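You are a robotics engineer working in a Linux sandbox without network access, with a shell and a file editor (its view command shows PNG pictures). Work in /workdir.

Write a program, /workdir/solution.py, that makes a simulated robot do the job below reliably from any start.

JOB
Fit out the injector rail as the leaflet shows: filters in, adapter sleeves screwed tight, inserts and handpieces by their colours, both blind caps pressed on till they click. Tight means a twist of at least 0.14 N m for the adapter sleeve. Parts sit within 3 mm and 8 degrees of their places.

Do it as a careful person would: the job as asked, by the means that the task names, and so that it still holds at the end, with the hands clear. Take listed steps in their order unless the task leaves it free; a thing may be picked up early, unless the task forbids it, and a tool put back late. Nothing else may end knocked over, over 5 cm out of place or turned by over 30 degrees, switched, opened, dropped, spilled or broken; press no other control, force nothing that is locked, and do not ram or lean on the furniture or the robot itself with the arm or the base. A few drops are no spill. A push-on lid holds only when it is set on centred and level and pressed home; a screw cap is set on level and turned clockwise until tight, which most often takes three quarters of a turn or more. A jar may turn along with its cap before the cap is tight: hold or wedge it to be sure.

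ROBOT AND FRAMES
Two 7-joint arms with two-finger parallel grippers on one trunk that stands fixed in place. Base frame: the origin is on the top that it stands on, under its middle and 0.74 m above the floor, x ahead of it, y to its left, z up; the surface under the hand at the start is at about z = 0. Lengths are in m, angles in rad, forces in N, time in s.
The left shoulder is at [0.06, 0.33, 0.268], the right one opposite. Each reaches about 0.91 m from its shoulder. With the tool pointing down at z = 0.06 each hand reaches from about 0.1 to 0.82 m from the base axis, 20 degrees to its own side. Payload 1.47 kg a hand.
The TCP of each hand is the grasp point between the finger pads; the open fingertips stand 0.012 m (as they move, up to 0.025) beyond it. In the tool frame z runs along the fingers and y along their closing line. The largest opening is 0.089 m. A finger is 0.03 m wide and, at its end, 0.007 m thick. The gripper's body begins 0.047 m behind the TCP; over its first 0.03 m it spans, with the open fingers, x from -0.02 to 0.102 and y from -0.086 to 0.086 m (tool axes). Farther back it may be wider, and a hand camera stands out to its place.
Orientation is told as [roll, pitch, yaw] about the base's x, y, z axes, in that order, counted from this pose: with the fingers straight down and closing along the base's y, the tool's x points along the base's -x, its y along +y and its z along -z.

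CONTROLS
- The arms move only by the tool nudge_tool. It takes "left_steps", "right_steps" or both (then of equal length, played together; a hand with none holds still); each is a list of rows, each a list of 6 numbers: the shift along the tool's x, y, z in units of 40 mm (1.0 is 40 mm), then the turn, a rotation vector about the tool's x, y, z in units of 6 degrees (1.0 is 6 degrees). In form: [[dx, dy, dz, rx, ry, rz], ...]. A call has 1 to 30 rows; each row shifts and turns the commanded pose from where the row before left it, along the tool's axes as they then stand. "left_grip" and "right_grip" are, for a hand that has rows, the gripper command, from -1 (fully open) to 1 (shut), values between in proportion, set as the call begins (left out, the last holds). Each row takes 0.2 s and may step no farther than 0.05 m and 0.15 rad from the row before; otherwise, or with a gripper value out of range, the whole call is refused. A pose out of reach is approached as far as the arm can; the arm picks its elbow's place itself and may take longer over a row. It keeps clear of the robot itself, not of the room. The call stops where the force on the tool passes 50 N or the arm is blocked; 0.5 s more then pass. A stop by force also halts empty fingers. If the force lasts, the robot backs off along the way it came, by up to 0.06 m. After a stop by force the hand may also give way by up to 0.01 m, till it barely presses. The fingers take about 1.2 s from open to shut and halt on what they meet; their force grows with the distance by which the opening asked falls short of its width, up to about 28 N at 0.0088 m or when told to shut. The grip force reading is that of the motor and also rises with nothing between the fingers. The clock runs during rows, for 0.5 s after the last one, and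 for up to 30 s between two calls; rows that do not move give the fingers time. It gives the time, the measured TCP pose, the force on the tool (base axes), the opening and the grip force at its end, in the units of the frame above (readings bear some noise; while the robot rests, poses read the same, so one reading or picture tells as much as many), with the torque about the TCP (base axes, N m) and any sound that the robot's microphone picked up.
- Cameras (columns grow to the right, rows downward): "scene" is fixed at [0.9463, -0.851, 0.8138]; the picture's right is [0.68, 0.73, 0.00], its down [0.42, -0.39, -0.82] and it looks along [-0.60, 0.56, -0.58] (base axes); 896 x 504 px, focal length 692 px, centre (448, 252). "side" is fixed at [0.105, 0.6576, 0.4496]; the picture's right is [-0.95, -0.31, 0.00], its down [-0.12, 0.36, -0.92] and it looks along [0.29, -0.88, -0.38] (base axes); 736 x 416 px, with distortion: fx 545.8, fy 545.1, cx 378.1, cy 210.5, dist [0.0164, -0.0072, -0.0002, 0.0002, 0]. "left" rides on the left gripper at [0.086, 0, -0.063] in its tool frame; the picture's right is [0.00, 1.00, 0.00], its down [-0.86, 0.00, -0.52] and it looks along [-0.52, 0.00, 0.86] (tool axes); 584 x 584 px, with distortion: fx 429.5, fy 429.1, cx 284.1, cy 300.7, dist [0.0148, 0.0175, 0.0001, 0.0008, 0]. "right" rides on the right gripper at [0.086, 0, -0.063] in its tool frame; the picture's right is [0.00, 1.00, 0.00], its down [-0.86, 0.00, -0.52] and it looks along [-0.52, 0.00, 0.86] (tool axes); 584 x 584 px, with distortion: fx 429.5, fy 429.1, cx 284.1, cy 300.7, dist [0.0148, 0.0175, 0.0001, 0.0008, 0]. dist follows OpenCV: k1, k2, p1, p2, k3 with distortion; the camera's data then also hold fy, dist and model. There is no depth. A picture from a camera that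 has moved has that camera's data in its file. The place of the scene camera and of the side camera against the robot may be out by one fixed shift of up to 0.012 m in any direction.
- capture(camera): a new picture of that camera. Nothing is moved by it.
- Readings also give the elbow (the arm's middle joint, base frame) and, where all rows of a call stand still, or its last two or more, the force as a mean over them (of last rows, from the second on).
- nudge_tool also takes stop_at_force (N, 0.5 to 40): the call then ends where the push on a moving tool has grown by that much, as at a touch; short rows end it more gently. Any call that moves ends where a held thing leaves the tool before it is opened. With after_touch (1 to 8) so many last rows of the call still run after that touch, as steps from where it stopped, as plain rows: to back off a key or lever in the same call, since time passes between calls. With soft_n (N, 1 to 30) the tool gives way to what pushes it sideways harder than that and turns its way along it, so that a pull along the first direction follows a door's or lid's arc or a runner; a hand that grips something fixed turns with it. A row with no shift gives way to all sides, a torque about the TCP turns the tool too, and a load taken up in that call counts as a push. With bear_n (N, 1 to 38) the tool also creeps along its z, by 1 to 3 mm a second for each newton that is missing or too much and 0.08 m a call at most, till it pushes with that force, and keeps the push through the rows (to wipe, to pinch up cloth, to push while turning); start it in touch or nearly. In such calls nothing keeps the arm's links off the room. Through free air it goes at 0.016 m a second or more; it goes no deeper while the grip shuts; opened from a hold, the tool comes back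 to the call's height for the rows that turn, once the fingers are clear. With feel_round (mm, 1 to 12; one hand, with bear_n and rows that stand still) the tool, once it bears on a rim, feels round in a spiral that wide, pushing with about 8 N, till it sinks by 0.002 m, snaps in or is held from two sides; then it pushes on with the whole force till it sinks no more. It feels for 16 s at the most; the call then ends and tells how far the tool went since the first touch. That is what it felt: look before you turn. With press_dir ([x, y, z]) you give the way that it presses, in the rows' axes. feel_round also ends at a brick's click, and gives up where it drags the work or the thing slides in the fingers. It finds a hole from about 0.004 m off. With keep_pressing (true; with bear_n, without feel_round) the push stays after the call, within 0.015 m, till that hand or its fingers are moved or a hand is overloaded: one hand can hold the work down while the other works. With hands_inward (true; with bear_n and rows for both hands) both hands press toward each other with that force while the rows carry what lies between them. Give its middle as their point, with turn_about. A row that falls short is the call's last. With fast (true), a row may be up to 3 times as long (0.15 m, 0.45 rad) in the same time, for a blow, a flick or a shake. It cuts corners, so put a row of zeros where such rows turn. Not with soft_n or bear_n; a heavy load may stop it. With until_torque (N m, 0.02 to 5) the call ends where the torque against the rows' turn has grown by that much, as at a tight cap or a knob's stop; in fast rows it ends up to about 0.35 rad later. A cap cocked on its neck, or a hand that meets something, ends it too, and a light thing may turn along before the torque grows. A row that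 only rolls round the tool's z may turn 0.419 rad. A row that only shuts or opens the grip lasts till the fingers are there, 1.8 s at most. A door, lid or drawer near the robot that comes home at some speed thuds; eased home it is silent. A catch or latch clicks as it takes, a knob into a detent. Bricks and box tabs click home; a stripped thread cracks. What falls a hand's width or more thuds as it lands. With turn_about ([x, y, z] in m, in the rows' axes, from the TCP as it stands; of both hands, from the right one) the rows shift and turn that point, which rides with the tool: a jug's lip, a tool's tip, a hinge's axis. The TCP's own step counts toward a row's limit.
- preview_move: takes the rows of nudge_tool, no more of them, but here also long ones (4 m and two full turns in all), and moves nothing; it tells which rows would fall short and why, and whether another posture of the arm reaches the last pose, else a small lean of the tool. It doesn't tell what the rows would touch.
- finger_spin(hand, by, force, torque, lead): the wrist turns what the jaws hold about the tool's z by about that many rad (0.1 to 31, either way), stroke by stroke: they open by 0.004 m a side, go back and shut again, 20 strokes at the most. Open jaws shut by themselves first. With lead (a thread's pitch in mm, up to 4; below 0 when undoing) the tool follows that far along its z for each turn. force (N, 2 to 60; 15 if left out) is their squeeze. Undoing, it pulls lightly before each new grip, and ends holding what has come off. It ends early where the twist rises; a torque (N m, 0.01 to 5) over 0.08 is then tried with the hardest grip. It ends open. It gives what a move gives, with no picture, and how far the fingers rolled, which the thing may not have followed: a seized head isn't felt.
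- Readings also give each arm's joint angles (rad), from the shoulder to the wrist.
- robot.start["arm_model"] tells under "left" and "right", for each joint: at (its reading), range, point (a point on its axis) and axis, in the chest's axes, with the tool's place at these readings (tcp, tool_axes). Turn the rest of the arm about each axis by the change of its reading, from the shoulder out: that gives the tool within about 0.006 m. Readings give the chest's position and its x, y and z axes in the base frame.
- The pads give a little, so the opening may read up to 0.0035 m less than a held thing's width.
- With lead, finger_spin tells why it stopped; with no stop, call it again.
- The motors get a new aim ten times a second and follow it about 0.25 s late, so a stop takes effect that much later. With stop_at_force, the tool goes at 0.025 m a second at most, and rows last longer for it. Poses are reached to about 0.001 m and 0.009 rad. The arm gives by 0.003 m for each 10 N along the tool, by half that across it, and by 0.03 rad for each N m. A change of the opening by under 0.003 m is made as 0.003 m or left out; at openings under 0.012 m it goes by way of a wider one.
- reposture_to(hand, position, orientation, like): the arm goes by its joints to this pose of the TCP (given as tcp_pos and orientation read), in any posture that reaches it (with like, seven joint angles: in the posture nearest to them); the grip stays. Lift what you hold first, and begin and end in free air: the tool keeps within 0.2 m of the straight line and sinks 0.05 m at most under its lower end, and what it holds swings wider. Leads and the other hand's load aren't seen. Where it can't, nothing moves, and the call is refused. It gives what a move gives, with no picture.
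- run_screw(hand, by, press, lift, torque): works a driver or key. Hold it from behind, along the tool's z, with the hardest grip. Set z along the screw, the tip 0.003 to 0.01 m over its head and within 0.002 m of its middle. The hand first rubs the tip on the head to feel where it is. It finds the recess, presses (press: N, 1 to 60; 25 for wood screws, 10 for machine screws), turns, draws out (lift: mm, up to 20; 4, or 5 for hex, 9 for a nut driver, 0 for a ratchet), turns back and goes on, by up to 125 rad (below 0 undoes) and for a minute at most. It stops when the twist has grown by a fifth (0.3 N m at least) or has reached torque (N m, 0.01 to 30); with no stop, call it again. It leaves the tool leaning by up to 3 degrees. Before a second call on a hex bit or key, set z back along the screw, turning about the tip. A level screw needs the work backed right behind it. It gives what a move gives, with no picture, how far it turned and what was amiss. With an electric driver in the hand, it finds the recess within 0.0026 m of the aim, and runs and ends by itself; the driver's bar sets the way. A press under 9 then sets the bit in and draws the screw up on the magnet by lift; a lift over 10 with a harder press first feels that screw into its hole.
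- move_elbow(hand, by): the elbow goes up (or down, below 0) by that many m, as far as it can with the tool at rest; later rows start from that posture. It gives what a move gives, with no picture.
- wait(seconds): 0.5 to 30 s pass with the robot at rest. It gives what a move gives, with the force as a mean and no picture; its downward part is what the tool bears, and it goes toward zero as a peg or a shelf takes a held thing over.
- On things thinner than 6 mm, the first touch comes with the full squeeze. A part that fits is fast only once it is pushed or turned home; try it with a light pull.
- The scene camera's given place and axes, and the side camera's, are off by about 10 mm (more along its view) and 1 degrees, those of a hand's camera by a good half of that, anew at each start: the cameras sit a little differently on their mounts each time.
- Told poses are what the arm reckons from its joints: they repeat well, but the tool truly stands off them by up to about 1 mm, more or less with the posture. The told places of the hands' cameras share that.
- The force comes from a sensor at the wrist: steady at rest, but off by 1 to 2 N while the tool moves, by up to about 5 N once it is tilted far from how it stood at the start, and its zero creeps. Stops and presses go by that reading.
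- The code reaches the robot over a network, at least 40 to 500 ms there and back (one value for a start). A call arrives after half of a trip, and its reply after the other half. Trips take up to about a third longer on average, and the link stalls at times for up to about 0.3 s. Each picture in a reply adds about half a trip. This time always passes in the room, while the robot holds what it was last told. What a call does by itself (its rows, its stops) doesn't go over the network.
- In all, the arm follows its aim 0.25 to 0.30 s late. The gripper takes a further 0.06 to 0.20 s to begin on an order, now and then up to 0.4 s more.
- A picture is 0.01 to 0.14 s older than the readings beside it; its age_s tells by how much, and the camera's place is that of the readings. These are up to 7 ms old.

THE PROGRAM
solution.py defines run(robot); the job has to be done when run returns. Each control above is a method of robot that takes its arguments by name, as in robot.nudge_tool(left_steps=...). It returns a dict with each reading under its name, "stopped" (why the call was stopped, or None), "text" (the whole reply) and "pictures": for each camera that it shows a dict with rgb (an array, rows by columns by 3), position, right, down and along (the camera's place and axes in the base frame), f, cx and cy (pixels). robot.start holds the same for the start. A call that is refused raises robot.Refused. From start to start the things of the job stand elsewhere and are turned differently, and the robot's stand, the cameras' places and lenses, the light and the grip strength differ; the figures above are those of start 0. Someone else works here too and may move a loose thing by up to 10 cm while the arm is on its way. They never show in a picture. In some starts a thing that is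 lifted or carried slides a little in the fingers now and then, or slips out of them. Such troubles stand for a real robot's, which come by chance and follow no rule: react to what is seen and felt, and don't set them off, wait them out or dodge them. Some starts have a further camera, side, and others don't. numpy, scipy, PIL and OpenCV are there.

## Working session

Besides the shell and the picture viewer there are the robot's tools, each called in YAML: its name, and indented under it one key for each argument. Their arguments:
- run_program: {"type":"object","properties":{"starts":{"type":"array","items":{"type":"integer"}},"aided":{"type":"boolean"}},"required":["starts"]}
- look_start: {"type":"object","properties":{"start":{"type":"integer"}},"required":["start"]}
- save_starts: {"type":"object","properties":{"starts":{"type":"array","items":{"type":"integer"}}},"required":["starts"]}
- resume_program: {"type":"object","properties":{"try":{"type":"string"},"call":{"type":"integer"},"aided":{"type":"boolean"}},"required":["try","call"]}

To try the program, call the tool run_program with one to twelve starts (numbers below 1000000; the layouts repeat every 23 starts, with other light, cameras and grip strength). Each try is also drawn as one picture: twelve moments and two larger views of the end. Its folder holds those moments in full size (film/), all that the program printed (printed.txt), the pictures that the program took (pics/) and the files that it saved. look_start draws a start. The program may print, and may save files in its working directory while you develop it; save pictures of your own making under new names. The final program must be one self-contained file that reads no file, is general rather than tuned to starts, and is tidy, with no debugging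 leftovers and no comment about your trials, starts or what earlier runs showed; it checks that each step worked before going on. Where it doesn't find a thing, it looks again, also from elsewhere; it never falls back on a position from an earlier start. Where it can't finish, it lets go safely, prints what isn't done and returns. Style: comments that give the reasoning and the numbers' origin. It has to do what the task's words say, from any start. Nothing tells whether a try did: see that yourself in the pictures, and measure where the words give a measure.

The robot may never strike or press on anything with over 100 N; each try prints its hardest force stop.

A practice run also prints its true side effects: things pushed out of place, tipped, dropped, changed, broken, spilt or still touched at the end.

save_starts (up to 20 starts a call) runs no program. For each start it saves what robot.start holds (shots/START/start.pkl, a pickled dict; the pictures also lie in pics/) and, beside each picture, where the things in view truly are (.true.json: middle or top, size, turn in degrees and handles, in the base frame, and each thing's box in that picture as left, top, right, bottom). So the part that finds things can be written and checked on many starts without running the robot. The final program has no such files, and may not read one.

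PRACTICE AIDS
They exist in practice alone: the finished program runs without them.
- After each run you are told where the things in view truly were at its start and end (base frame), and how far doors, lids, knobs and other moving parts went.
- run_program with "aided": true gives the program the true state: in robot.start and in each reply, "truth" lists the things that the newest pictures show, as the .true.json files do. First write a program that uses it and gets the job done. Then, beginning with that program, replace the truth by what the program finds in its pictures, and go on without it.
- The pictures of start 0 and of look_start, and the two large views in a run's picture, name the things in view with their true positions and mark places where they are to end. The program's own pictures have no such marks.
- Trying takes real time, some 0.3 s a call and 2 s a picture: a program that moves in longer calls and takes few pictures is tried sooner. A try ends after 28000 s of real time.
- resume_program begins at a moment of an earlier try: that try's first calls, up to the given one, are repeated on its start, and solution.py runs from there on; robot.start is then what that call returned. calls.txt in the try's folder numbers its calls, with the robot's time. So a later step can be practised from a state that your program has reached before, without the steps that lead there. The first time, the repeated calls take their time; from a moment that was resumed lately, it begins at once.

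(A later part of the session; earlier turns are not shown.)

```bash
cd /workdir && cat src/d_find.py src/e_calibrate.py
```

```text
# ---------------------------------------------------------------------------------------------
# Finding things in pictures
# ---------------------------------------------------------------------------------------------

def face_of(view, part):
    """Points on the part that show its own colour: on its top, or on the near side of a handpiece's band."""
    kind = part.kind
    if kind is HANDPIECE:
        band = np.vstack([circle(kind.radius, z, 20) for z in (0.034, 0.037, 0.04)])
        return band[band[:, :2] @ apply(inv(part.pose), view.pos)[:2] > 0]
    return circle(kind.radius * (0.85 if kind is INSERT else 0.6), kind.height)


def fit_part(view, part, moved, spread, trials=None, above=-1.0):
    """The part with its outline laid onto the picture's edges; its score is the share of the outline that fits.

    moved(x) is its pose for a few free numbers x, which are 0 for the pose it has and likely to lie within
    spread of that. The best of the trials for x is the start. The outline counts from z = above up.
    """
    x = np.zeros(len(spread))
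    for reach in (3, 2, 1.5) if trials is None else (None, 3, 2, 1.5):
        points, tangents = part_outline(part.kind, apply(inv(moved(x)), view.pos))
        shown = view.shows(apply(moved(x), points)) & (points[:, 2] > above)
        points, tangents = points[shown], tangents[shown]
        if len(points) < max(10, 0.3 * len(shown)):
            return part.at(part.pose)
        pixels, normals = view.trace(view.from_base @ moved(x), points, tangents)
        if reach is None:
            poses, face = [moved(trial) for trial in trials], face_of(view, part)
            merit = view.support(view.project([apply(pose, points) for pose in poses]), normals, 1.5).mean(1)
            if part.colour:
                merit += view.sample(view.colours[part.colour], view.project([apply(pose, face) for pose in poses])).mean(1)
            x = trials[merit.argmax()]
            continue
        found, clear = view.edges(pixels, normals, reach)

        def misfit(y):
            return ((view.project(apply(moved(y), points)) - found) * normals).sum(1)[clear]

        # Neighbouring points err alike, so the outline counts as eight measurements, each good to half a pixel.
        weight = np.sqrt(8 / len(points))
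        x = least_squares(lambda y: np.r_[weight * np.arctan(misfit(y) / 0.5), y / spread], x, x_scale=spread).x
    pixels, normals = view.trace(view.from_base @ moved(x), points, tangents)
    fits = (abs(misfit(x)) < 1) & (view.support(pixels, normals, 0.5)[clear] > 0.2)
    return Part(part.kind, part.colour, moved(x), float(fits.sum() / len(points)))


def bore_shows(view, point):
    """Whether a sleeve's bore shows dark in its floor, 0.028 up; it does to 35 degrees off the axis."""
    bore, floor = (view.sample(view.grey, view.project(point + circle(radius, 0.028))) for radius in (0.0015, 0.006))
    return bore.min() < 0.6 * np.percentile(floor, 25)


def looks_like(view, part):
    """Whether the part's outline fits well enough and its colours in the picture are those of its kind."""
    kind, face = part.kind, apply(part.pose, face_of(view, part))
    grey = view.at(view.grey, face)
    # Seen from above, a sleeve's steel side may hardly stand out from the bench.
    if part.score < (0.3 if kind is SLEEVE and bore_shows(view, part.pos) else 0.45) or len(grey) < 0.3 * len(face):
        return False
    if kind is HANDPIECE:
        # Bare steel follows the band; an empty insert would be coloured there too.
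        beyond = view.sample(view.colours[part.colour], view.project(face + 0.014 * part.pose[:3, 2]))
        return view.at(view.colours[part.colour], face).mean() > 0.5 and beyond.mean() < 0.25
    if kind is INSERT:
        return view.at(view.colours[part.colour], face).mean() > 0.8
    if view.at(view.vivid, face).mean() > 0.3:
        return False
    if kind is CAP:
        return np.percentile(grey, 90) < 0.5
    if kind is FILTER:
        return np.percentile(grey, 10) > 0.75
    rim = view.at(view.grey, apply(part.pose, circle(0.0148, kind.height)))
    return len(rim) > 10 and np.percentile(rim, 75) > 0.65


def locate(view, part, within):
    """The part as this picture shows it, if it is within that distance of where it is thought to be; or None."""
    kind, mark = part.kind, part.mark
    step = max(0.001, 1.5 * norm(mark - view.pos) / view.lens[0, 0])
    span = np.linspace(-within, within, 1 + 2 * int(np.ceil(within / step)))
    if part.lying:
        return locate_lying(view, part, span)
    fitted = part.pos[2] > 0.02
    if fitted:
        hidden = 0 if kind in (SLEEVE, CAP) else kind.mouth - kind.seat
    else:
        hidden = kind.sunk if part.pos[2] > 0.002 else -1
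    seen = fit_part(view, part, lambda x: frame([*x, 0]) @ part.pose, [0.01, 0.01], grid(span, span), hidden)
    # On the grey bench a cap shows nearly all of its outline, other black things up to 0.7 of it.
    return seen if looks_like(view, seen) and (fitted or kind is not CAP or seen.score > 0.75) else None


def locate_lying(view, part, span):
    """A lying handpiece is most often flat on the bench, but one end of it may rest on something."""
    def moved(x):
        shift, turn, lift, tilt = np.r_[x[:2], 0], x[2], *np.r_[x[3:], 0, 0][:2]
        mark = view.on_level(view.project(part.mark + shift), HANDPIECE.radius + lift)
        return lying_pose(mark, part.heading + turn, tilt)

    seen = fit_part(view, part, moved, [0.01, 0.01, 0.2], grid(span, span, [-0.12, 0, 0.12]))
    if seen.score < 0.6:
        trials = grid(span[::2], span[::2], [-0.1, 0, 0.1], [0.008, 0.016, 0.024, 0.032], [-0.4, -0.2, 0, 0.2, 0.4])
        propped = fit_part(view, part, moved, [0.01, 0.01, 0.2, 0.02, 0.3], trials)
        seen = propped if propped.score > seen.score + 0.2 else seen
    return seen if looks_like(view, seen) else None


def see_held(view, part):
    """The held part as it sits now: it may have slid between the pads or swung about them."""
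    pads = view.hand @ frame(apply(inv(view.hand) @ part.pose, UP * part.kind.reach))

    def moved(x):
        return pads @ frame([x[0], 0, 0], [0, x[2], 0]) @ inv(pads) @ part.pose @ frame(-UP * x[1])

    unmoved = fit_part(view, part, moved, [0.0005, 0.001, 0.02])
    trials = grid(np.arange(-0.004, 0.0041, 0.001), np.arange(-0.006, 0.4 * part.kind.height, 0.001), [-0.12, 0, 0.12])
    slid = fit_part(view, part, moved, [0.001, 0.02, 0.05], trials)
    # What it was when the fingers closed on it is known better than a picture tells, unless that no longer fits.
    return slid if slid.score > max(unmoved.score + 0.25, 0.6) else part


def standing(view, kind, colour, middle, within):
    """The part that stands at this mark, in its holder or on the bench; or None.

    A holder is dark grey round it and the bench light grey: teeth and printed pictures have neither.
    """
    radius, top = {FILTER: (0.012, 0.012), HANDPIECE: (0.018, 0.03)}.get(kind, (0.024, 0.0))
    places = [(kind.rest, top, view.grey < 0.72), (0, 0, view.grey > 0.72)] if kind.sunk else [(0, 0, True)]
    for rest, level, fitting in places:
        point = view.on_level(view.project(middle), middle[2] + rest - kind.rest) * [1, 1, 0]
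        round_it = view.at(fitting & ~view.vivid, point + circle(radius, level))
        if len(round_it) > 20 and round_it.mean() > 0.55:
            return locate(view, Part(kind, colour, frame(point + UP * rest)), within)
    return None


def lying_handpiece(view, colour, middle):
    """The handpiece that lies on its side with its band at this mark, or None."""
    middle = view.on_level(view.project(middle), HANDPIECE.radius)
    poses = [lying_pose(middle, heading) for heading in np.radians(np.arange(0, 360, 3))]
    # Streaks of light run along its steel, which reaches twice as far beyond the band one way as the other.
    streaks = strokes([[(0, y, low), (0, y, high)] for y in (-0.005, -0.002, 0.002, 0.005)
                       for low, high in ((0, 0.031), (0.064, 0.11))], 0.003)
    support = [view.support(*view.trace(view.from_base @ pose, *streaks), 1.5).mean() for pose in poses]
    return locate(view, Part(HANDPIECE, colour, poses[np.argmax(support)]), 0.003) if max(support) > 0.25 else None


def seen_from_above(view, part):
    """The pose of an upright handpiece right under the camera: its glinting head sticks out over its round body."""
    bodies = view.rings(0.04, 0.009, 0.0106, 0.15, part.pos, 0.02)
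    if not bodies:
        return part.pose
    poses = [frame([*bodies[0][1][:2], part.pos[2]], UP * heading) for heading in np.radians(np.arange(0, 360, 2))]
    head = grid(np.linspace(-0.017, -0.01, 12), np.linspace(-0.0045, 0.0045, 10), [0.11])
    glints = cv2.GaussianBlur(norm(view.slopes[0.5], axis=2), (0, 0), 1)
    match = view.sample(glints, view.project([apply(pose, head) for pose in poses])).mean(1)
    x, y, _ = np.maximum(match - 0.8 * match.max(), 0) @ np.array(poses)[:, :3, 0]
    return frame(poses[0][:3, 3], UP * np.arctan2(y, x))


def best_of(parts):
    return max(filter(None, parts), key=lambda part: part.score, default=None)


def find_parts(view):
    """All parts that wait in this picture. The least ring strengths lie between those of parts and of look-alikes."""
    parts = [standing(view, SLEEVE, "", middle, 0.002) for _, middle in view.rings(0.0418, 0.0128, 0.0162, 0.4)
             if bore_shows(view, middle * [1, 1, 0])]
    parts += [standing(view, CAP, "", middle, 0.006) for _, middle in view.rings(0.012, 0.0125, 0.015, 0.2)]
    parts += [standing(view, FILTER, "", middle, 0.002) for _, middle in view.rings(0.027, 0.0045, 0.0065, 0.7)]
    for colour, mask in view.colours.items():
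        parts += [standing(view, INSERT, colour, middle, 0.006) for middle in view.blobs(mask, 0.018, 2e-4, 15e-4)]
        for middle in view.blobs(mask, 0.043, 2e-5, 3.5e-4):
            # Only the band's near side shows, so an upright axis lies about 7 mm behind the patch.
            away = (middle - view.pos) * [1, 1, 0]
            parts.append(best_of([standing(view, HANDPIECE, colour, middle + 0.007 * away / norm(away), 0.006),
                                  lying_handpiece(view, colour, middle)]))
    return [part for part in parts if part]


def find_rail(view):
    """The rail's pose, with x away from the robot, from a row of six evenly spaced port rims; or None."""
    rims = np.array([middle for _, middle in view.rings(PORTS[0, 2], 0.006, 0.0098, 0.3)[:30]])
    best, best_support = None, 0.3
    for a, b in combinations(rims, 2):
        # Before it is calibrated, a camera's scale may be off by 7 %. Glare may hide one of the rims.
        scale = norm(b - a) / 0.3
        if abs(scale - 1) > 0.1 or (norm(np.linspace(a, b, 6)[:, None] - rims, axis=2).min(1) < 0.004).sum() < 5:
            continue
        across = np.cross(b - a, UP)
        across *= np.sign(across @ (a + b))
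        rail = frame((a + b) / 2 * [1, 1, 0], UP * np.arctan2(across[1], across[0]))
        # A loose part may stand in line with the ports, so the rail's edges must show at both ends.
        ends = [strokes([[(x, end * 0.13, 0.032), (x, end * 0.18, 0.032)] for x in (-0.02, 0.02)], 0.004) for end in (-1, 1)]
        support = min(view.support(*view.trace(view.from_base @ rail, points * [scale, scale, 1], tangents), 1.5).mean()
                      for points, tangents in ends)
        if support > best_support:
            best, best_support = rail, support
    return best


def finger_misfit(views, mount, reach):
    """Finds the fingers' edges near where this mount puts them; gives their misfit (pixels) for any mount."""
    matches = []
    for view in views:
        points, tangents = finger_outline(view.width)
        pixels, normals = view.trace(inv(mount), points, tangents)
        found, clear = view.edges(pixels, normals, reach)
        matches.append((points[clear], found[clear], normals[clear]))
    points, found, normals = map(np.vstack, zip(*matches))
    return lambda other: ((views[0].pixels(apply(inv(other), points)) - found) * normals).sum(1)


def mount_from_fingers(views):
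    """The camera's pose in the tool frame, from pictures of its own fingers at several openings."""
    # The told place is off by up to 10 mm across the view and 20 mm along it, and its axes by about 0.01 rad.
    across = np.arange(-0.016, 0.0161, 0.0012)
    shifts, support = grid(across, across, np.arange(-0.03, 0.031, 0.003)), 0
    for view in views:
        points, tangents = (rows[::3] for rows in finger_outline(view.width))
        _, normals = view.trace(inv(CAMERA), points, tangents)
        support += view.support(view.pixels(apply(inv(CAMERA), points) - shifts[:, None]), normals, 3).mean(1)
    x = np.r_[shifts[support.argmax()], 0, 0, 0]
    for reach in (6, 4, 2, 2):
        misfit = finger_misfit(views, CAMERA @ frame(x[:3], x[3:]), reach)
        x = least_squares(lambda y: np.r_[misfit(CAMERA @ frame(y[:3], y[3:])) / 0.3, y[3:] / 0.01], x,
                          loss="cauchy", x_scale=1e-3).x
    return CAMERA @ frame(x[:3], x[3:])


def port_near(view, point, within):
    """The middle of the bare port's rim that this picture shows within that distance of the point, or None."""
    if view.frames(point + circle(0.012)).all():
        for _, middle in view.rings(point[2], 0.006, 0.0098, 0.35, point, within + 0.015):
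            if apart(middle, point) < within:
                return middle
    return None


def mount_and_rail(views, mount, rail):
    """Refines both from pictures of the rail at four turns of the wrist.

    The fingers alone leave the camera's pitch uncertain by 0.01 rad; the ports must stay put while the
    wrist turns, which settles it. The weights are the scatter of each kind of measurement.
    """
    for within in (0.025, 0.006):
        sightings = []
        for view in views:
            view.set_mount(mount)
            for k, point in enumerate(apply(rail, PORTS)):
                middle = port_near(view, point, within)
                if middle is not None:
                    sightings.append((view, k, view.project(middle)))
        if len({view for view, _, _ in sightings}) < 3 or len({k for _, k, _ in sightings}) < 3:
            raise Setback("too few of the rail's ports showed to calibrate a camera")
        fingers = finger_misfit(views, mount, 2)

        def misfit(x):
            moved, ports = mount @ frame(x[:3], x[3:6]), apply(rail @ frame(x[6:9], UP * x[9]), PORTS)
            seen = [view.pixels(apply(inv(view.hand @ moved), ports[k])) - pixel for view, k, pixel in sightings]
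            return np.r_[fingers(moved), np.ravel(seen) / 0.5, x[8] / 0.0006]

        x = least_squares(misfit, np.zeros(10), loss="soft_l1", x_scale=1e-3).x
        mount, rail = mount @ frame(x[:3], x[3:6]), rail @ frame([x[6], x[7], 0], UP * x[9])
    return mount, rail


def read_labels(views, rail):
    """The colours of the labels under the four middle ports, on the rail's -x side; None unless all show."""
    colours = []
    for port in PORTS[1:5]:
        label = apply(rail, grid([-0.0204], port[1] + np.linspace(-0.01, 0.01, 7), [0.017, 0.02, 0.023]))
        facing = [view for view in views if apply(inv(rail), view.pos)[0] < -0.05]
        votes = {colour: sum(view.at(view.colours[colour], label).sum() for view in facing) for colour in HUES}
        colour = max(votes, key=votes.get)
        if votes[colour] < max(10, 0.7 * sum(votes.values())):
            return None
        colours.append(colour)
    return colours if len(set(colours)) == 4 else None


def textured_points(views):
    """Points in space that two of the pictures show alike; most are print on a leaflet."""
    sift, features, points = cv2.SIFT_create(contrastThreshold=0.03), [], [np.zeros((0, 3))]
    for view in views:
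        keys, looks = sift.detectAndCompute(np.uint8(np.clip(150 * view.grey, 0, 255)), np.uint8(view.clear))
        if len(keys) > 2:
            features.append((view, view.rays([key.pt for key in keys]), looks))
    for (a, rays_a, looks_a), (b, rays_b, looks_b) in combinations(features, 2):
        pairs = [(best.queryIdx, best.trainIdx) for best, second in cv2.BFMatcher().knnMatch(looks_a, looks_b, k=2)
                 if best.distance < 0.8 * second.distance]
        if pairs and norm(b.pos - a.pos) > 0.06:
            u, v = rays_a[[i for i, _ in pairs]], rays_b[[j for _, j in pairs]]
            normal = np.cross(u, v)
            square = (normal ** 2).sum(1) + 1e-12
            depth = (np.cross(b.pos - a.pos, v) * normal).sum(1) / square
            meet = (abs(normal @ (b.pos - a.pos)) < 0.003 * np.sqrt(square)) & (depth > 0.1) & (depth < 0.8)
            points.append(a.pos + u[meet] * depth[meet, None])
    return np.vstack(points)


def find_leaflet(views):
    """The leaning leaflet: its pose (on its lower edge, y along it, z up the sheet) and half width; or None."""
    points = textured_points(views)
    points = points[(points[:, 2] > 0.01) & (points[:, 2] < 0.35)]
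    if len(points) < 30:
        return None
    a, b, c = points[np.random.default_rng(0).integers(len(points), size=(3, 2000))]
    normals = np.cross(b - a, c - a)
    normals /= norm(normals, axis=1, keepdims=True) + 1e-12
    on_plane = abs(normals @ points.T - (normals * a).sum(1, keepdims=True)) < 0.004
    on_plane[(abs(normals[:, 2]) < 0.3) | (abs(normals[:, 2]) > 0.7)] = False   # it leans by 17 to 45 degrees
    sheet = points[on_plane[on_plane.sum(1).argmax()]]
    if len(sheet) < 30:
        return None
    middle = sheet.mean(0)
    normal = np.linalg.svd(sheet - middle, full_matrices=False)[2][2]
    normal *= -np.sign(normal[2])
    pose = frame(middle, UP * np.arctan2(normal[1], normal[0])) @ frame(turn=[0, -np.arcsin(normal[2]), 0])
    ends = np.percentile(apply(inv(pose), sheet)[:, 1], [1, 99])
    # Up to 0.045 of blank margin lies beyond the print.
    return pose @ frame([0, ends.mean(), -middle[2] / pose[2, 2]]), np.ptp(ends) / 2 + 0.045
```

```bash
cd /workdir && cat src/f_arm.py src/g_bench.py
```

```text
# ---------------------------------------------------------------------------------------------
# The arms
# ---------------------------------------------------------------------------------------------

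DOWN = np.diag([-1.0, 1.0, -1.0, 1.0])   # the tool's pose at orientation [0, 0, 0]
TRAVEL = 0.33       # reposture_to may sink by 0.05: from here the fingertips still clear all that stands on the bench
WIDEST = 0.0889


def tool_pose(point, yaw, pitch=0.0):
    """The tool pointing down; it looks towards yaw, and a pitch below 0 leans it towards its camera."""
    return frame(point, UP * yaw) @ frame(turn=[0, pitch, 0]) @ DOWN


def yaw_of(pose):
    return np.arctan2(-pose[0, 1], pose[1, 1])


def backed(pose, distance):
    return pose @ frame([0, 0, -distance])


def way_up(pose, z, back):
    """Two poses that lead up to that height: drawn back along the fingers by at most so much, then straight up."""
    out = backed(pose, np.clip((z - pose[2, 3]) / -pose[2, 2], 0, back))
    return [out, raised(out, max(0.0, z - out[2, 3]))]


def grip_pose(kind, point, yaw, pitch=0.0):
    """The tool's pose with the part that stands on this point between its fingertips."""
    # A leaning finger dips a corner, so it takes the short parts a little higher.
    tips = point + UP * (kind.reach + 0.008 * abs(np.tan(pitch)) * (kind.height < 0.03))
    return backed(tool_pose(tips, yaw, pitch), tip_depth(2 * kind.radius))


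def lying_grip(part, along, turn, pitch, roll, opening):
    """The tool's pose astride a lying handpiece, with the fingertips' lowest corner 1.5 mm above its underside."""
    middle = apply(part.pose, UP * along)
    pose = frame(middle, part.pose[:3, 2] * roll) @ tool_pose(np.zeros(3), part.heading + turn, pitch)
    corners = apply(pose, grid([-0.016, 0.016], np.array([-1, 1]) * (opening / 2 + 0.007), [tip_depth(opening)]))
    return backed(pose, (middle[2] - part.kind.radius + 0.0015 - corners[:, 2].min()) / -pose[2, 2])


class Arm:
    """One arm with its hand and camera. aim is the commanded pose, from which nudge_tool counts its rows."""

    def __init__(self, robot, side):
        self.robot, self.side = robot, side
        model, chest = robot.start["arm_model"][side], np.array(robot.start["chest position"])
        self.zero, self.limits = np.array(model["at"]), np.array(model["range"])
        # Rows stop turning the wrist at about 2.65 rad, and a straighter elbow than 0.8 rad moves poorly.
        self.limits[6], self.limits[3, 0] = (-2.65, 2.65), 0.8
        self.pivots = np.array(model["point"]) + chest
        self.axes = np.array(model["axis"]) / norm(model["axis"], axis=1, keepdims=True)
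        self.tcp, self.tool = np.array(model["tcp"]) + chest, Rotation.from_matrix(np.transpose(model["tool_axes"]))
        self.base = self.pivots[0] * [1, 1, 0]
        self.sign = np.sign(self.base[1])
        self.mount, self.offsets = CAMERA, []
        self.read(robot.start)
        self.aim = self.pose

    def read(self, reply):
        self.pose = frame(reply[self.side + "_tcp_pos"],
                          Rotation.from_euler("xyz", reply[self.side + "_orientation"]).as_rotvec()) @ DOWN
        self.width, self.squeeze = reply[self.side + "_width"], reply[self.side + "_grip_force"]
        self.stopped = reply.get("stopped") or ""

    @property
    def holding(self):
        """Empty fingers either press on nothing or are shut. Rubber pushes back with 1 N or more."""
        return self.squeeze > 0.5 and self.width > 0.005

    def look(self):
        """A picture. The hand's pose is taken from the picture's own data, as the arm may have settled since."""
        picture = self.robot.capture(camera=self.side)["pictures"][self.side]
        turn = Rotation.from_matrix(np.c_[picture["right"], picture["down"], picture["along"]] @ CAMERA[:3, :3].T)
        self.offsets.append(turn.inv().apply(picture["position"] - self.pose[:3, 3]))
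        self.pose = frame(picture["position"] - turn.apply(np.median(self.offsets, axis=0)), turn.as_rotvec())
        return View(picture, self.pose, self.width, self.mount)

    def bearing(self, pose):
        """Where the tool is round the arm's column, and how the wrist is turned against that (0 to 2 pi)."""
        azimuth = np.arctan2(*(pose[:3, 3] - self.base)[1::-1])
        return azimuth, (yaw_of(pose) - azimuth) % (2 * np.pi)

    def posture(self, pose):
        """Rough joint angles for this pose, with the elbow up and the wrist away from its stops."""
        azimuth, wrist = self.bearing(pose)
        return [-self.sign * azimuth, -0.2, 0.0, 2.4, 0.0, 0.9, self.sign * (wrist - np.pi)]

    def leeway(self, poses):
        """For each pose, the least angle that a joint has left to its stops; -1 where it is out of reach."""
        poses = np.array(poses)
        wanted, q = Rotation.from_matrix(poses[:, :3, :3]), np.array([self.posture(pose) for pose in poses])
        for _ in range(20):
            turn, shift, pivots, axes = Rotation.identity(len(q)), 0, [], []
            for pivot, axis, angle in zip(self.pivots, self.axes, (q - self.zero).T):
                pivots.append(turn.apply(pivot) + shift)
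                axes.append(turn.apply(axis))
                turn = turn * Rotation.from_rotvec(np.outer(angle, axis))
                shift = pivots[-1] - turn.apply(pivot)
            tcp = turn.apply(self.tcp) + shift
            # The seventh equation keeps the elbow in the upright plane; 0.3 m weighs a turn against a shift.
            error = np.c_[poses[:, :3, 3] - tcp, 0.3 * (wanted * (turn * self.tool).inv()).as_rotvec(), -0.1 * q[:, 2]]
            rates = np.stack([np.c_[np.cross(axis, tcp - pivot), 0.3 * axis, np.full(len(q), 0.1 * (k == 2))]
                              for k, (pivot, axis) in enumerate(zip(pivots, axes))], axis=1)
            step = np.linalg.solve(rates @ rates.transpose(0, 2, 1) + 1e-4 * np.eye(7), rates @ error[..., None])[..., 0]
            q = np.clip(q + step / np.maximum(1, abs(step).max(1, keepdims=True) / 0.5), *self.limits.T)
        left = np.minimum(q - self.limits[:, 0], self.limits[:, 1] - q)
        # The forearm runs from over the column to the wrist, 0.3 behind the TCP, and has to pass the mast at the origin.
        forearm = np.linspace(self.base, poses[:, :3, 3] - 0.3 * poses[:, :3, 2], 30)[..., :2]
        return np.where((abs(error).max(1) < 0.001) & (norm(forearm, axis=2).min(0) > 0.075), left.min(1), -1.0)

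    def nudge(self, rows, **options):
        self.read(self.robot.nudge_tool(**{self.side + "_steps": rows}, **options))

    def rows(self, poses, step, turn_step=0.14):
        rows, last = [], self.aim
        for pose in poses:
            shift, turn = apply(inv(last), pose[:3, 3]), turn_between(last, pose)
            count = max(1, int(np.ceil(max(norm(shift) / step, norm(turn) / turn_step))))
            rows += [np.r_[shift @ frame(turn=turn * k / count)[:3, :3] / 0.04, turn / np.radians(6)] / count
                     for k in range(count)]
            last = pose
        return np.array(rows).tolist()

    def can(self, poses):
        """Whether the robot itself finds all of this way within reach."""
        preview = self.robot.preview_move(**{self.side + "_steps": self.rows(poses, np.inf, np.inf)})
        return "fall short" not in preview["text"]

    def move(self, *poses, step=0.04, **options):
        """Goes straight from pose to pose; False if it was stopped on the way."""
        rows = self.rows(poses, step)
        for first in range(0, len(rows), 30):
            self.nudge(rows[first:first + 30], **options)
            if self.stopped:
                self.aim = self.pose
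                return False
        self.aim = poses[-1]
        return True

    def go(self, *poses, **options):
        """A move through free air, which has to arrive."""
        if not self.move(*poses, **options) or norm((self.pose - self.aim)[:3, 3]) > 0.006:
            self.aim = self.pose
            raise Setback(f"the {self.side} arm did not get through: {self.stopped or 'it fell short'}")

    def feel(self, *poses, force=4.0):
        """A slow move that ends at the first touch; True if there was one."""
        return not self.move(*poses, step=0.004, stop_at_force=force)

    def press(self, force, **options):
        """Pushes straight down with that force, which leaves the aim 0.4 mm too deep for each newton."""
        self.nudge([[0.0] * 6] * 6, bear_n=force, press_dir=(-self.aim[2, :3]).tolist(), **options)
        self.aim = raised(self.pose, -0.0004 * force)

    def open_to(self, width):
        self.nudge([[0.0] * 6], **{self.side + "_grip": float(np.clip(1 - 2 * width / WIDEST, -1, 1))})

    def reposture(self, pose):
        try:
            self.read(self.robot.reposture_to(
                hand=self.side, position=pose[:3, 3].tolist(), like=np.array(self.posture(pose)).tolist(),
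                orientation=Rotation.from_matrix((pose @ DOWN)[:3, :3]).as_euler("xyz").tolist()))
        except self.robot.Refused as refusal:
            raise Setback(f"the {self.side} arm can't get there: {refusal}") from refusal
        self.aim = pose
        if self.stopped or norm((self.pose - pose)[:3, 3]) > 0.006:
            self.aim = self.pose
            raise Setback(f"the {self.side} arm did not get there: {self.stopped}")

    def spin(self, by, lead):
        """Turns a sleeve on its thread; whether it came up against the torque, which is 1.5 times that asked for."""
        self.read(self.robot.finger_spin(hand=self.side, by=by, lead=lead, force=15, torque=0.22))
        self.aim = self.pose
        return "torque" in self.stopped

    def rise(self):
        if self.pose[2, 3] < TRAVEL - 0.01:
            self.move(raised(self.aim, TRAVEL - self.aim[2, 3]))

    def park(self):
        """Out of the other arm's way, high above its own end of the bench."""
        self.rise()
        self.reposture(tool_pose(self.base + [0.24, self.sign * 0.17, 0.36], np.pi))

    def arc(self, start, end, bulge, righting):
        """Level poses from one to the other round the column, with the wrist turning the way that is open.

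        Half way, the curve swerves to its left by bulge, and the hand has lost that share of its lean.
        """
        (azimuth, wrist), (to_azimuth, to_wrist) = self.bearing(start), self.bearing(end)
        radius, to_radius = apart(start[:3, 3], self.base), apart(end[:3, 3], self.base)
        swing, spin = to_azimuth - azimuth, to_azimuth + to_wrist - azimuth - wrist
        lean = turn_between(start, frame(turn=-UP * spin) @ end)
        aside, poses = np.cross(UP, (end - start)[:3, 3]) / (apart(start[:3, 3], end[:3, 3]) + 1e-6), []
        for share in np.linspace(0, 1, 21)[1:]:
            angle, out, swell = azimuth + share * swing, radius + share * (to_radius - radius), np.sin(np.pi * share)
            pose = frame(turn=UP * share * spin) @ start @ frame(turn=share * lean)
            pose = frame(turn=np.cross(UP, pose[:3, 2]) * righting * swell) @ pose
            pose[:3, 3] = self.base + [out * np.cos(angle), out * np.sin(angle), start[2, 3]] + aside * bulge * swell
            poses.append(pose)
        return poses


# ---------------------------------------------------------------------------------------------
# What stands where, and how near the hand comes to it
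# ---------------------------------------------------------------------------------------------

def skin(x, y, z, step):
    """Points on the faces of the box that spans these ranges."""
    points = grid(*[np.linspace(low, high, 2 + int((high - low) / step)) for low, high in (x, y, z)])
    return points[((points == points.min(0)) | (points == points.max(0))).any(1)]


@lru_cache
def hand_points(width):
    """The hand's surface in the tool frame, as measured in the other hand's pictures."""
    y, z = width / 2, tip_depth(width)
    half = np.vstack([skin((-0.016, 0.016), (y, y + 0.007), (z - 0.04, z), 0.009),              # finger
                      skin((-0.01, 0.01), (y + 0.007, y + 0.014), (z - 0.04, z - 0.01), 0.011),
                      skin((-0.014, 0.014), (y + 0.007, y + 0.02), (z - 0.055, z - 0.04), 0.015),  # its hinge
                      grid([-0.007, 0.007], [y + 0.026], [z - 0.056]),                           # the outer link
                      grid([-0.007, 0.007], [y + 0.032], [z - 0.063]),
                      grid([-0.007, 0.007], [y + 0.037], [z - 0.071]),
                      grid([-0.007, 0.007], [y + 0.042], [z - 0.08, z - 0.095])])
    return np.vstack([half, half * [1, -1, 1],
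                      skin((-0.024, 0.024), (-0.04, 0.04), (-0.07, -0.047), 0.025),      # the body
                      skin((-0.037, 0.037), (-0.053, 0.053), (-0.16, -0.08), 0.03),
                      skin((-0.053, -0.03), (-0.018, 0.018), (-0.118, -0.077), 0.03),
                      skin((0.08, 0.114), (-0.015, 0.015), (-0.1, -0.06), 0.02),        # the camera and its bracket
                      grid([0.06], [-0.015, 0.015], [-0.105]),
                      *[circle(0.047, z, 12) for z in (-0.19, -0.23, -0.27)]])            # the wrist


@lru_cache
def part_points(kind):
    return np.vstack([circle(kind.radius, z, 8) for z in np.linspace(0, kind.height, 2 + int(kind.height / 0.015))])


class Bench:
    """All that is known of the things on the bench."""

    def __init__(self, arms):
        self.rail, self.holders, self.boards = None, [], []
        self.ports = {}       # for each arm, where its own joints and camera put the ports
        self.wanted = {FILTER, SLEEVE, CAP, INSERT, HANDPIECE}    # the kinds of which some are still to be fitted
        self.loose = []
        self.fitted = []      # what sits on the rail, in the order in which it went on
        self.clearings = []   # spots of bare bench, from which parts have been taken
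        # The robot's own mast between the arms, and their columns with the shoulders on top.
        self.robot = [block(np.eye(4), 0, 0, 0, 0.08, 0.047), block(np.eye(4), 0, 0, 0, 1, 0.022),
                      block(frame([-0.022, 0, 0]), 0.063, 0, 0.095, 0.125, 0.031)]
        for arm in arms:
            self.robot += [block(frame(arm.base), 0, 0, 0, 0.17, 0.065), block(frame(arm.base), 0, 0, 0.17, 0.33, 0.085)]

    def seated(self, arm, kind, colour, port):
        """The part as it is to sit on this port."""
        return Part(kind, colour, frame([*self.ports[arm][port, :2], kind.seat], UP * yaw_of(self.rail)))

    def on_port(self, port):
        return [part for part in self.fitted if apart(part.pos, apply(self.rail, PORTS[port])) < 0.01]

    def waiting(self, kind, colour):
        return [part for part in self.loose if part.kind is kind and part.colour == colour]

    def itself(self, part):
        """All entries that stand for this part: there is only one of each coloured sort."""
        return self.waiting(part.kind, part.colour) if part.colour else [part]

    def rail_blocks(self):
        blocks = [block(self.rail, 0.02, 0.18, 0, 0.032), block(self.rail @ frame([0, -0.19, 0]), 0.008, 0.013, 0, 0.025)]
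        blocks += [block(self.rail @ frame([0, y, 0]), 0.046, 0.0125, 0, 0.012) for y in (-0.12, 0.12)]
        return blocks + [block(self.rail @ frame(port), 0, 0, -0.02, 0, 0.01) for port in PORTS]

    @staticmethod
    def part_blocks(part):
        kind = part.kind
        if kind is not HANDPIECE:
            return [block(part.pose, 0, 0, 0, kind.height, kind.radius)]
        # It tapers above the grip, and its head stands 0.0155 off the axis, towards its own -x.
        head = (0, 0, 0.07, kind.height, 0.013) if part.lying else (0.0078, 0, 0.07, kind.height, 0.006)
        return [block(part.pose, 0, 0, 0, 0.07, kind.radius), block(part.pose @ frame([-head[0], 0, 0]), *head)]

    def blocks(self, but=()):
        parts = [part for part in self.loose + self.fitted if part not in but]
        return self.robot + self.boards + self.holders + self.rail_blocks() + sum(map(self.part_blocks, parts), [])

    def screened(self, view, but):
        """The view, told what may stand in the line of sight."""
        view.screens = [screen for screen in self.blocks(but) if not any(screen is holder for holder in self.holders)]
        return view

    def note(self, view):
        """Adds the parts that this picture shows. What it misses is kept until a close look fails too."""
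        found = [part for part in find_parts(self.screened(view, self.loose)) if part.kind in self.wanted]
        for part in sorted(found, key=lambda part: part.score):
            rivals = [old for old in self.loose if apart(old.mark, part.mark) < old.kind.radius + part.kind.radius - 0.004]
            same = [old for old in rivals if (str(old), old.lying) == (str(part), part.lying)]
            if any(apart(old.mark, part.mark) < 0.005 for old in same):
                continue
            if all(old in same or old.score < part.score for old in rivals):
                self.loose = [old for old in self.loose if old not in rivals] + [part]
                if not part.lying:
                    part.pose[:3, :3] = self.rail[:3, :3]

    def add_holders(self):
        """The tray and the stand lie under the rows of filters and handpieces."""
        for kind, half_width, overhang, height in ((FILTER, 0.015, 0.022, 0.012), (HANDPIECE, 0.023, 0.026, 0.03)):
            row = [part.pos * [1, 1, 0] for part in self.loose if part.kind is kind]
            for a, b in combinations(row, 2):
                if apart(a, b) < 0.06:
                    pose = frame((a + b) / 2, UP * np.arctan2(*(b - a)[1::-1]))
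                    self.holders.append(block(pose, apart(a, b) / 2 + overhang, half_width, 0, height))
```

```bash
cd /workdir && cat src/h_plan.py
```

```text
# ---------------------------------------------------------------------------------------------
# Planning: which hand takes a part, how, and along which way
# ---------------------------------------------------------------------------------------------

YAWS = np.radians(np.arange(0, 360, 10))
PITCHES = np.radians([0, -10, 10, -18, 18, -26, -34, -42])   # the hand leans only where it can't get there upright
HOVER = 0.055   # from this high over its seat, a held part no longer hides the seat from the camera


def standoff(part, grip):
    """The pose on the way to this grip from which the part is looked at, with the fingertips 0.03 above it."""
    return backed(grip, (0.045 if part.lying else part.kind.height - part.kind.reach + 0.03) / -grip[2, 2])


def way_out(part, grip, z=TRAVEL):
    """The way up from a grip. A part may stand under an overhang, so the hand first draws well back."""
    return way_up(grip, z, 0.075 if part.lying else 0.15)


def lifted(part, grip):
    """The grip raised until the part is out of its holder."""
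    return raised(grip, part.kind.sunk + 0.005)


def tilts(first, second):
    """How alike two poses of the tool are turned: 1 if the same, near 0 if they differ by a radian."""
    return np.exp(-(norm(turn_between(first, second)) / 0.5) ** 2)


@dataclass
class Move:
    """One part from one place to another."""
    arm: Arm
    part: Part
    target: Part        # the same part as it is to end
    held: np.ndarray    # its pose in the tool frame
    opening: float
    hover: float        # the carry ends this far above the target; 0 if it is only drawn along the bench
    port: int = None    # None for a move to another spot on the bench

    @property
    def grip(self):
        return self.part.pose @ inv(self.held)

    @property
    def goal(self):
        return self.target.pose @ inv(self.held)


class Planner:
    def __init__(self, arms, bench):
        self.arms, self.bench = arms, bench
        self.failed = []    # moves that did not work for the part at hand

    def costs(self, arm, paths, opening, but):
        """How awkward each of these paths of the hand is, and inf where it won't do.

        Less than 12 mm between the hand and anything else costs, and so do a joint within 0.4 rad of its
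        stop and work near the other arm.
        """
        paths = np.array(paths)
        leeway = np.minimum(arm.leeway(paths[:, 0]), arm.leeway(paths[:, -1]))
        costs, able = np.full(len(paths), np.inf), leeway > 0.02
        if able.any():
            points = np.array([np.vstack([apply(pose, hand_points(opening)) for pose in path]) for path in paths[able]])
            room = clearance(points, self.bench.blocks(but), 0.012)
            crowding = np.maximum(0.3 - norm(paths[able, 0, :2, 3] - arm.base[:2] * [1, -1], axis=1), 0)
            cost = (0.012 - room) / 0.004 + np.maximum(0.4 - leeway[able], 0) + 10 * crowding
            costs[able] = np.where((room > 0.0005) & (points[..., 2].min(1) > 0.001), cost, np.inf)
        return costs

    def taking_costs(self, arm, part, grips, opening):
        paths, sights = [], []
        for grip in grips:
            out, top = way_out(part, lifted(part, grip))
            paths.append([grip, lifted(part, grip), backed(grip, 0.04), standoff(part, grip), out, top])
            sights.append(np.linspace(part.mark, apply(standoff(part, grip), CAMERA[:3, 3]), 20))
        costs = self.costs(arm, paths, opening, self.bench.itself(part))
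        costs += 2 * (clearance(np.array(sights), self.bench.blocks(self.bench.itself(part))) < 0.003)
        if part.kind is HANDPIECE and not part.lying:
            # Its head has to point roughly along the pads, or it meets the finger links.
            askew = np.arcsin(np.minimum(abs(np.array(grips)[:, :3, 1] @ part.pose[:3, 0]), 1))
            costs = np.where(askew < np.radians(35), costs + 2 * askew, np.inf)
        for move in self.failed:
            if move.arm is arm and apart(move.part.pos, part.pos) < 0.02:
                costs += [0.5 + 2 * tilts(move.grip, grip) for grip in grips]
        return costs

    def giving_costs(self, moves):
        arm, part, port, paths = moves[0].arm, moves[0].part, moves[0].port, []
        for move in moves:
            goal = move.goal
            # Sleeves are screwed, and caps and inserts pressed, with the hand upright.
            upright = tool_pose(goal[:3, 3], yaw_of(goal)) if part.kind in (SLEEVE, CAP, INSERT) else goal
            paths.append([goal, upright, backed(goal, 0.04), standoff(move.target, goal), raised(goal, move.hover)])
        but = self.bench.itself(part) + ([] if port is None else self.bench.on_port(port))
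        costs = self.costs(arm, paths, moves[0].opening, but)
        for failed in self.failed:
            costs += [(failed.arm is arm) * tilts(failed.goal, path[0]) for path in paths]
        return costs

    def options(self, arm, part, grips, places, opening, hover, port=None):
        """(cost, move) for the better ones of these grips, each with each of these poses for the part."""
        taking = self.taking_costs(arm, part, grips, opening)
        pairs = [(taking[k], Move(arm, part, part.at(place), inv(grips[k]) @ part.pose, opening, hover, port))
                 for k in np.argsort(taking)[:max(2, 36 // max(len(places), 1))] if np.isfinite(taking[k])
                 for place in places]
        giving = self.giving_costs([move for _, move in pairs]) if pairs else []
        return [(first + second + 0.1 * norm(turn_between(move.grip, move.goal)), move)
                for (first, move), second in zip(pairs, giving) if np.isfinite(second)]

    def fitting(self, parts, port, busy, turns):
        """Moves that bring one of these upright parts to the port, turned by one of these angles against the rail."""
        kind, options = parts[0].kind, []
        for pitch in PITCHES:
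            if any(cost < 4 * abs(pitch) + 0.3 for cost, _ in options):
                break
            for arm, part in product(self.arms, parts):
                seat = self.bench.seated(arm, kind, part.colour, port).pose
                grips = [grip_pose(kind, part.pos, part.heading + yaw, pitch) for yaw in YAWS]
                found = self.options(arm, part, grips, [seat @ frame(turn=UP * turn) for turn in turns],
                                     kind.opening, kind.mouth - kind.seat + HOVER, port)
                options += [(cost + 4 * abs(pitch) + 0.25 * (arm is not busy), move) for cost, move in found]
        return options

    # A hand can't turn a lying handpiece upright from above: it would end level, with its body in the bench.
    # So it takes it leaning towards the head, and sets it on its end leaning the other way.

    @staticmethod
    def leaning_grips(part):
        return [lying_grip(part, 0.04, 0, pitch, 0, HANDPIECE.opening) for pitch in np.radians([52, 58, 47])]

    def room(self, part, poses):
        """How much space the part has round it in each of these poses."""
        points = np.array([apply(pose, part_points(part.kind)) for pose in poses])
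        return clearance(points, self.bench.blocks(self.bench.itself(part)))

    def standing_up(self, part):
        """Moves that stand a lying handpiece on its end in a clearing."""
        if self.room(part, [part.pose])[0] < 0.002 or part.mark[2] > HANDPIECE.radius + 0.002:
            return []   # it may be propped on something, at an angle that isn't known well enough
        places = [frame(spot, UP * yaw) for spot in self.bench.clearings if self.room(part, [frame(spot)])[0] > 0.04
                  for yaw in YAWS[::4]]
        return sum((self.options(arm, part, self.leaning_grips(part), places, HANDPIECE.opening, HOVER)
                    for arm in self.arms), [])

    def laying_out(self, part):
        """Moves that lay a handpiece down in a clearing, where there is room to stand it up."""
        laid = [part.at(lying_pose(spot + UP * HANDPIECE.radius, yaw)) for spot in self.bench.clearings for yaw in YAWS[::4]]
        laid = [new for new in laid if self.room(part, [new.pose])[0] > 0.025]
        if not laid:
            return []
        paths = [[grip, *way_out(new, grip)] for new in laid for grip in self.leaning_grips(new)[:1]]
        ease = np.min([self.costs(arm, paths, HANDPIECE.opening, self.bench.itself(part)) for arm in self.arms], axis=0)
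        places = [laid[k].pose for k in np.argsort(ease)[:12] if np.isfinite(ease[k])]
        grips = [lying_grip(part, along, turn, pitch, 0, HANDPIECE.opening)
                 for along, turn, pitch in grid([0.045, 0.03, 0.06], [0, np.pi], np.radians([0, -20, 20]))]
        return sum((self.options(arm, part, grips, places, HANDPIECE.opening, HOVER) for arm in self.arms), [])

    def drawing_out(self, part):
        """Moves that nip a handpiece where it lies too close to something, and draw it away along the bench."""
        shifts, opening = np.vstack([circle(0.03, count=12), circle(0.05, count=12)]), 2 * HANDPIECE.radius + 0.005
        room = np.array([self.room(part, [frame(share * shift) @ part.pose for share in (0, 0.1, 0.3, 0.6, 1)])
                         for shift in shifts])
        freed = (room.min(1) > room[:, 0] - 0.001) & (room[:, -1] > room[:, 0] + 0.005)
        places = [frame(shifts[k]) @ part.pose for k in np.argsort(-room[:, -1]) if freed[k]][:2]
        grips = [lying_grip(part, along, turn, 0, roll, opening)
                 for along, turn, roll in grid([0.045, 0.02, 0.06], [0, np.pi], np.radians([0, -18, 18, -33, 33]))]
        return sum((self.options(arm, part, grips, places, opening, 0.0) for arm in self.arms), [])

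    def next_move(self, parts, port, busy):
        """The best move towards getting one of these parts onto the port, or None."""
        upright, options = [part for part in parts if not part.lying], []
        if upright:
            # A handpiece is to face as on the leaflet; the other parts are round.
            options = upright[0].kind is HANDPIECE and self.fitting(upright, port, busy, [0])
            options = options or self.fitting(upright, port, busy, YAWS[::2])
        for part, moves in product(parts, (self.standing_up, self.laying_out, self.drawing_out)):
            if part.lying and not any(cost < 4 for cost, _ in options):
                options += [(cost + 0.25 * (move.arm is not busy), move) for cost, move in moves(part)]
        return min(options, key=lambda option: option[0])[1] if options else None

    def routes(self, move):
        """Ways from the grip to above the goal, the plainest first.

        Each runs as low as leaves 0.02 of room, so that a part that slips has little way to fall.
        """
        arm, part, end = move.arm, move.part, raised(move.goal, move.hover)
        if not move.hover:
            yield [move.grip, end]
            return
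        start, blocks = lifted(part, move.grip), self.bench.blocks(self.bench.itself(part))
        load = apply(move.held, part_points(part.kind))
        if part.kind is HANDPIECE:   # its smooth taper may slide down between the pads
            load = np.vstack([load, apply(move.held, circle(part.kind.radius, -0.03, 8))])
        body = np.vstack([hand_points(2 * part.kind.radius), load])
        for needed, righting, bulge in product((0.02, 0.006), (0, 1), (0, 0.06, -0.06, 0.12, -0.12, 0.18, -0.18)):
            for z in np.arange(max(start[2, 3], end[2, 3]), TRAVEL + 0.04, 0.03):
                out, top = way_out(part, start, z)
                over = [top] + arm.arc(top, raised(end, z - end[2, 3]), bulge, righting)
                if (clearance(np.vstack([apply(pose, body) for pose in over]), blocks, needed) >= needed
                        and arm.leeway(over).min() > 0):
                    yield [start, out, *over, end]
                    break
```

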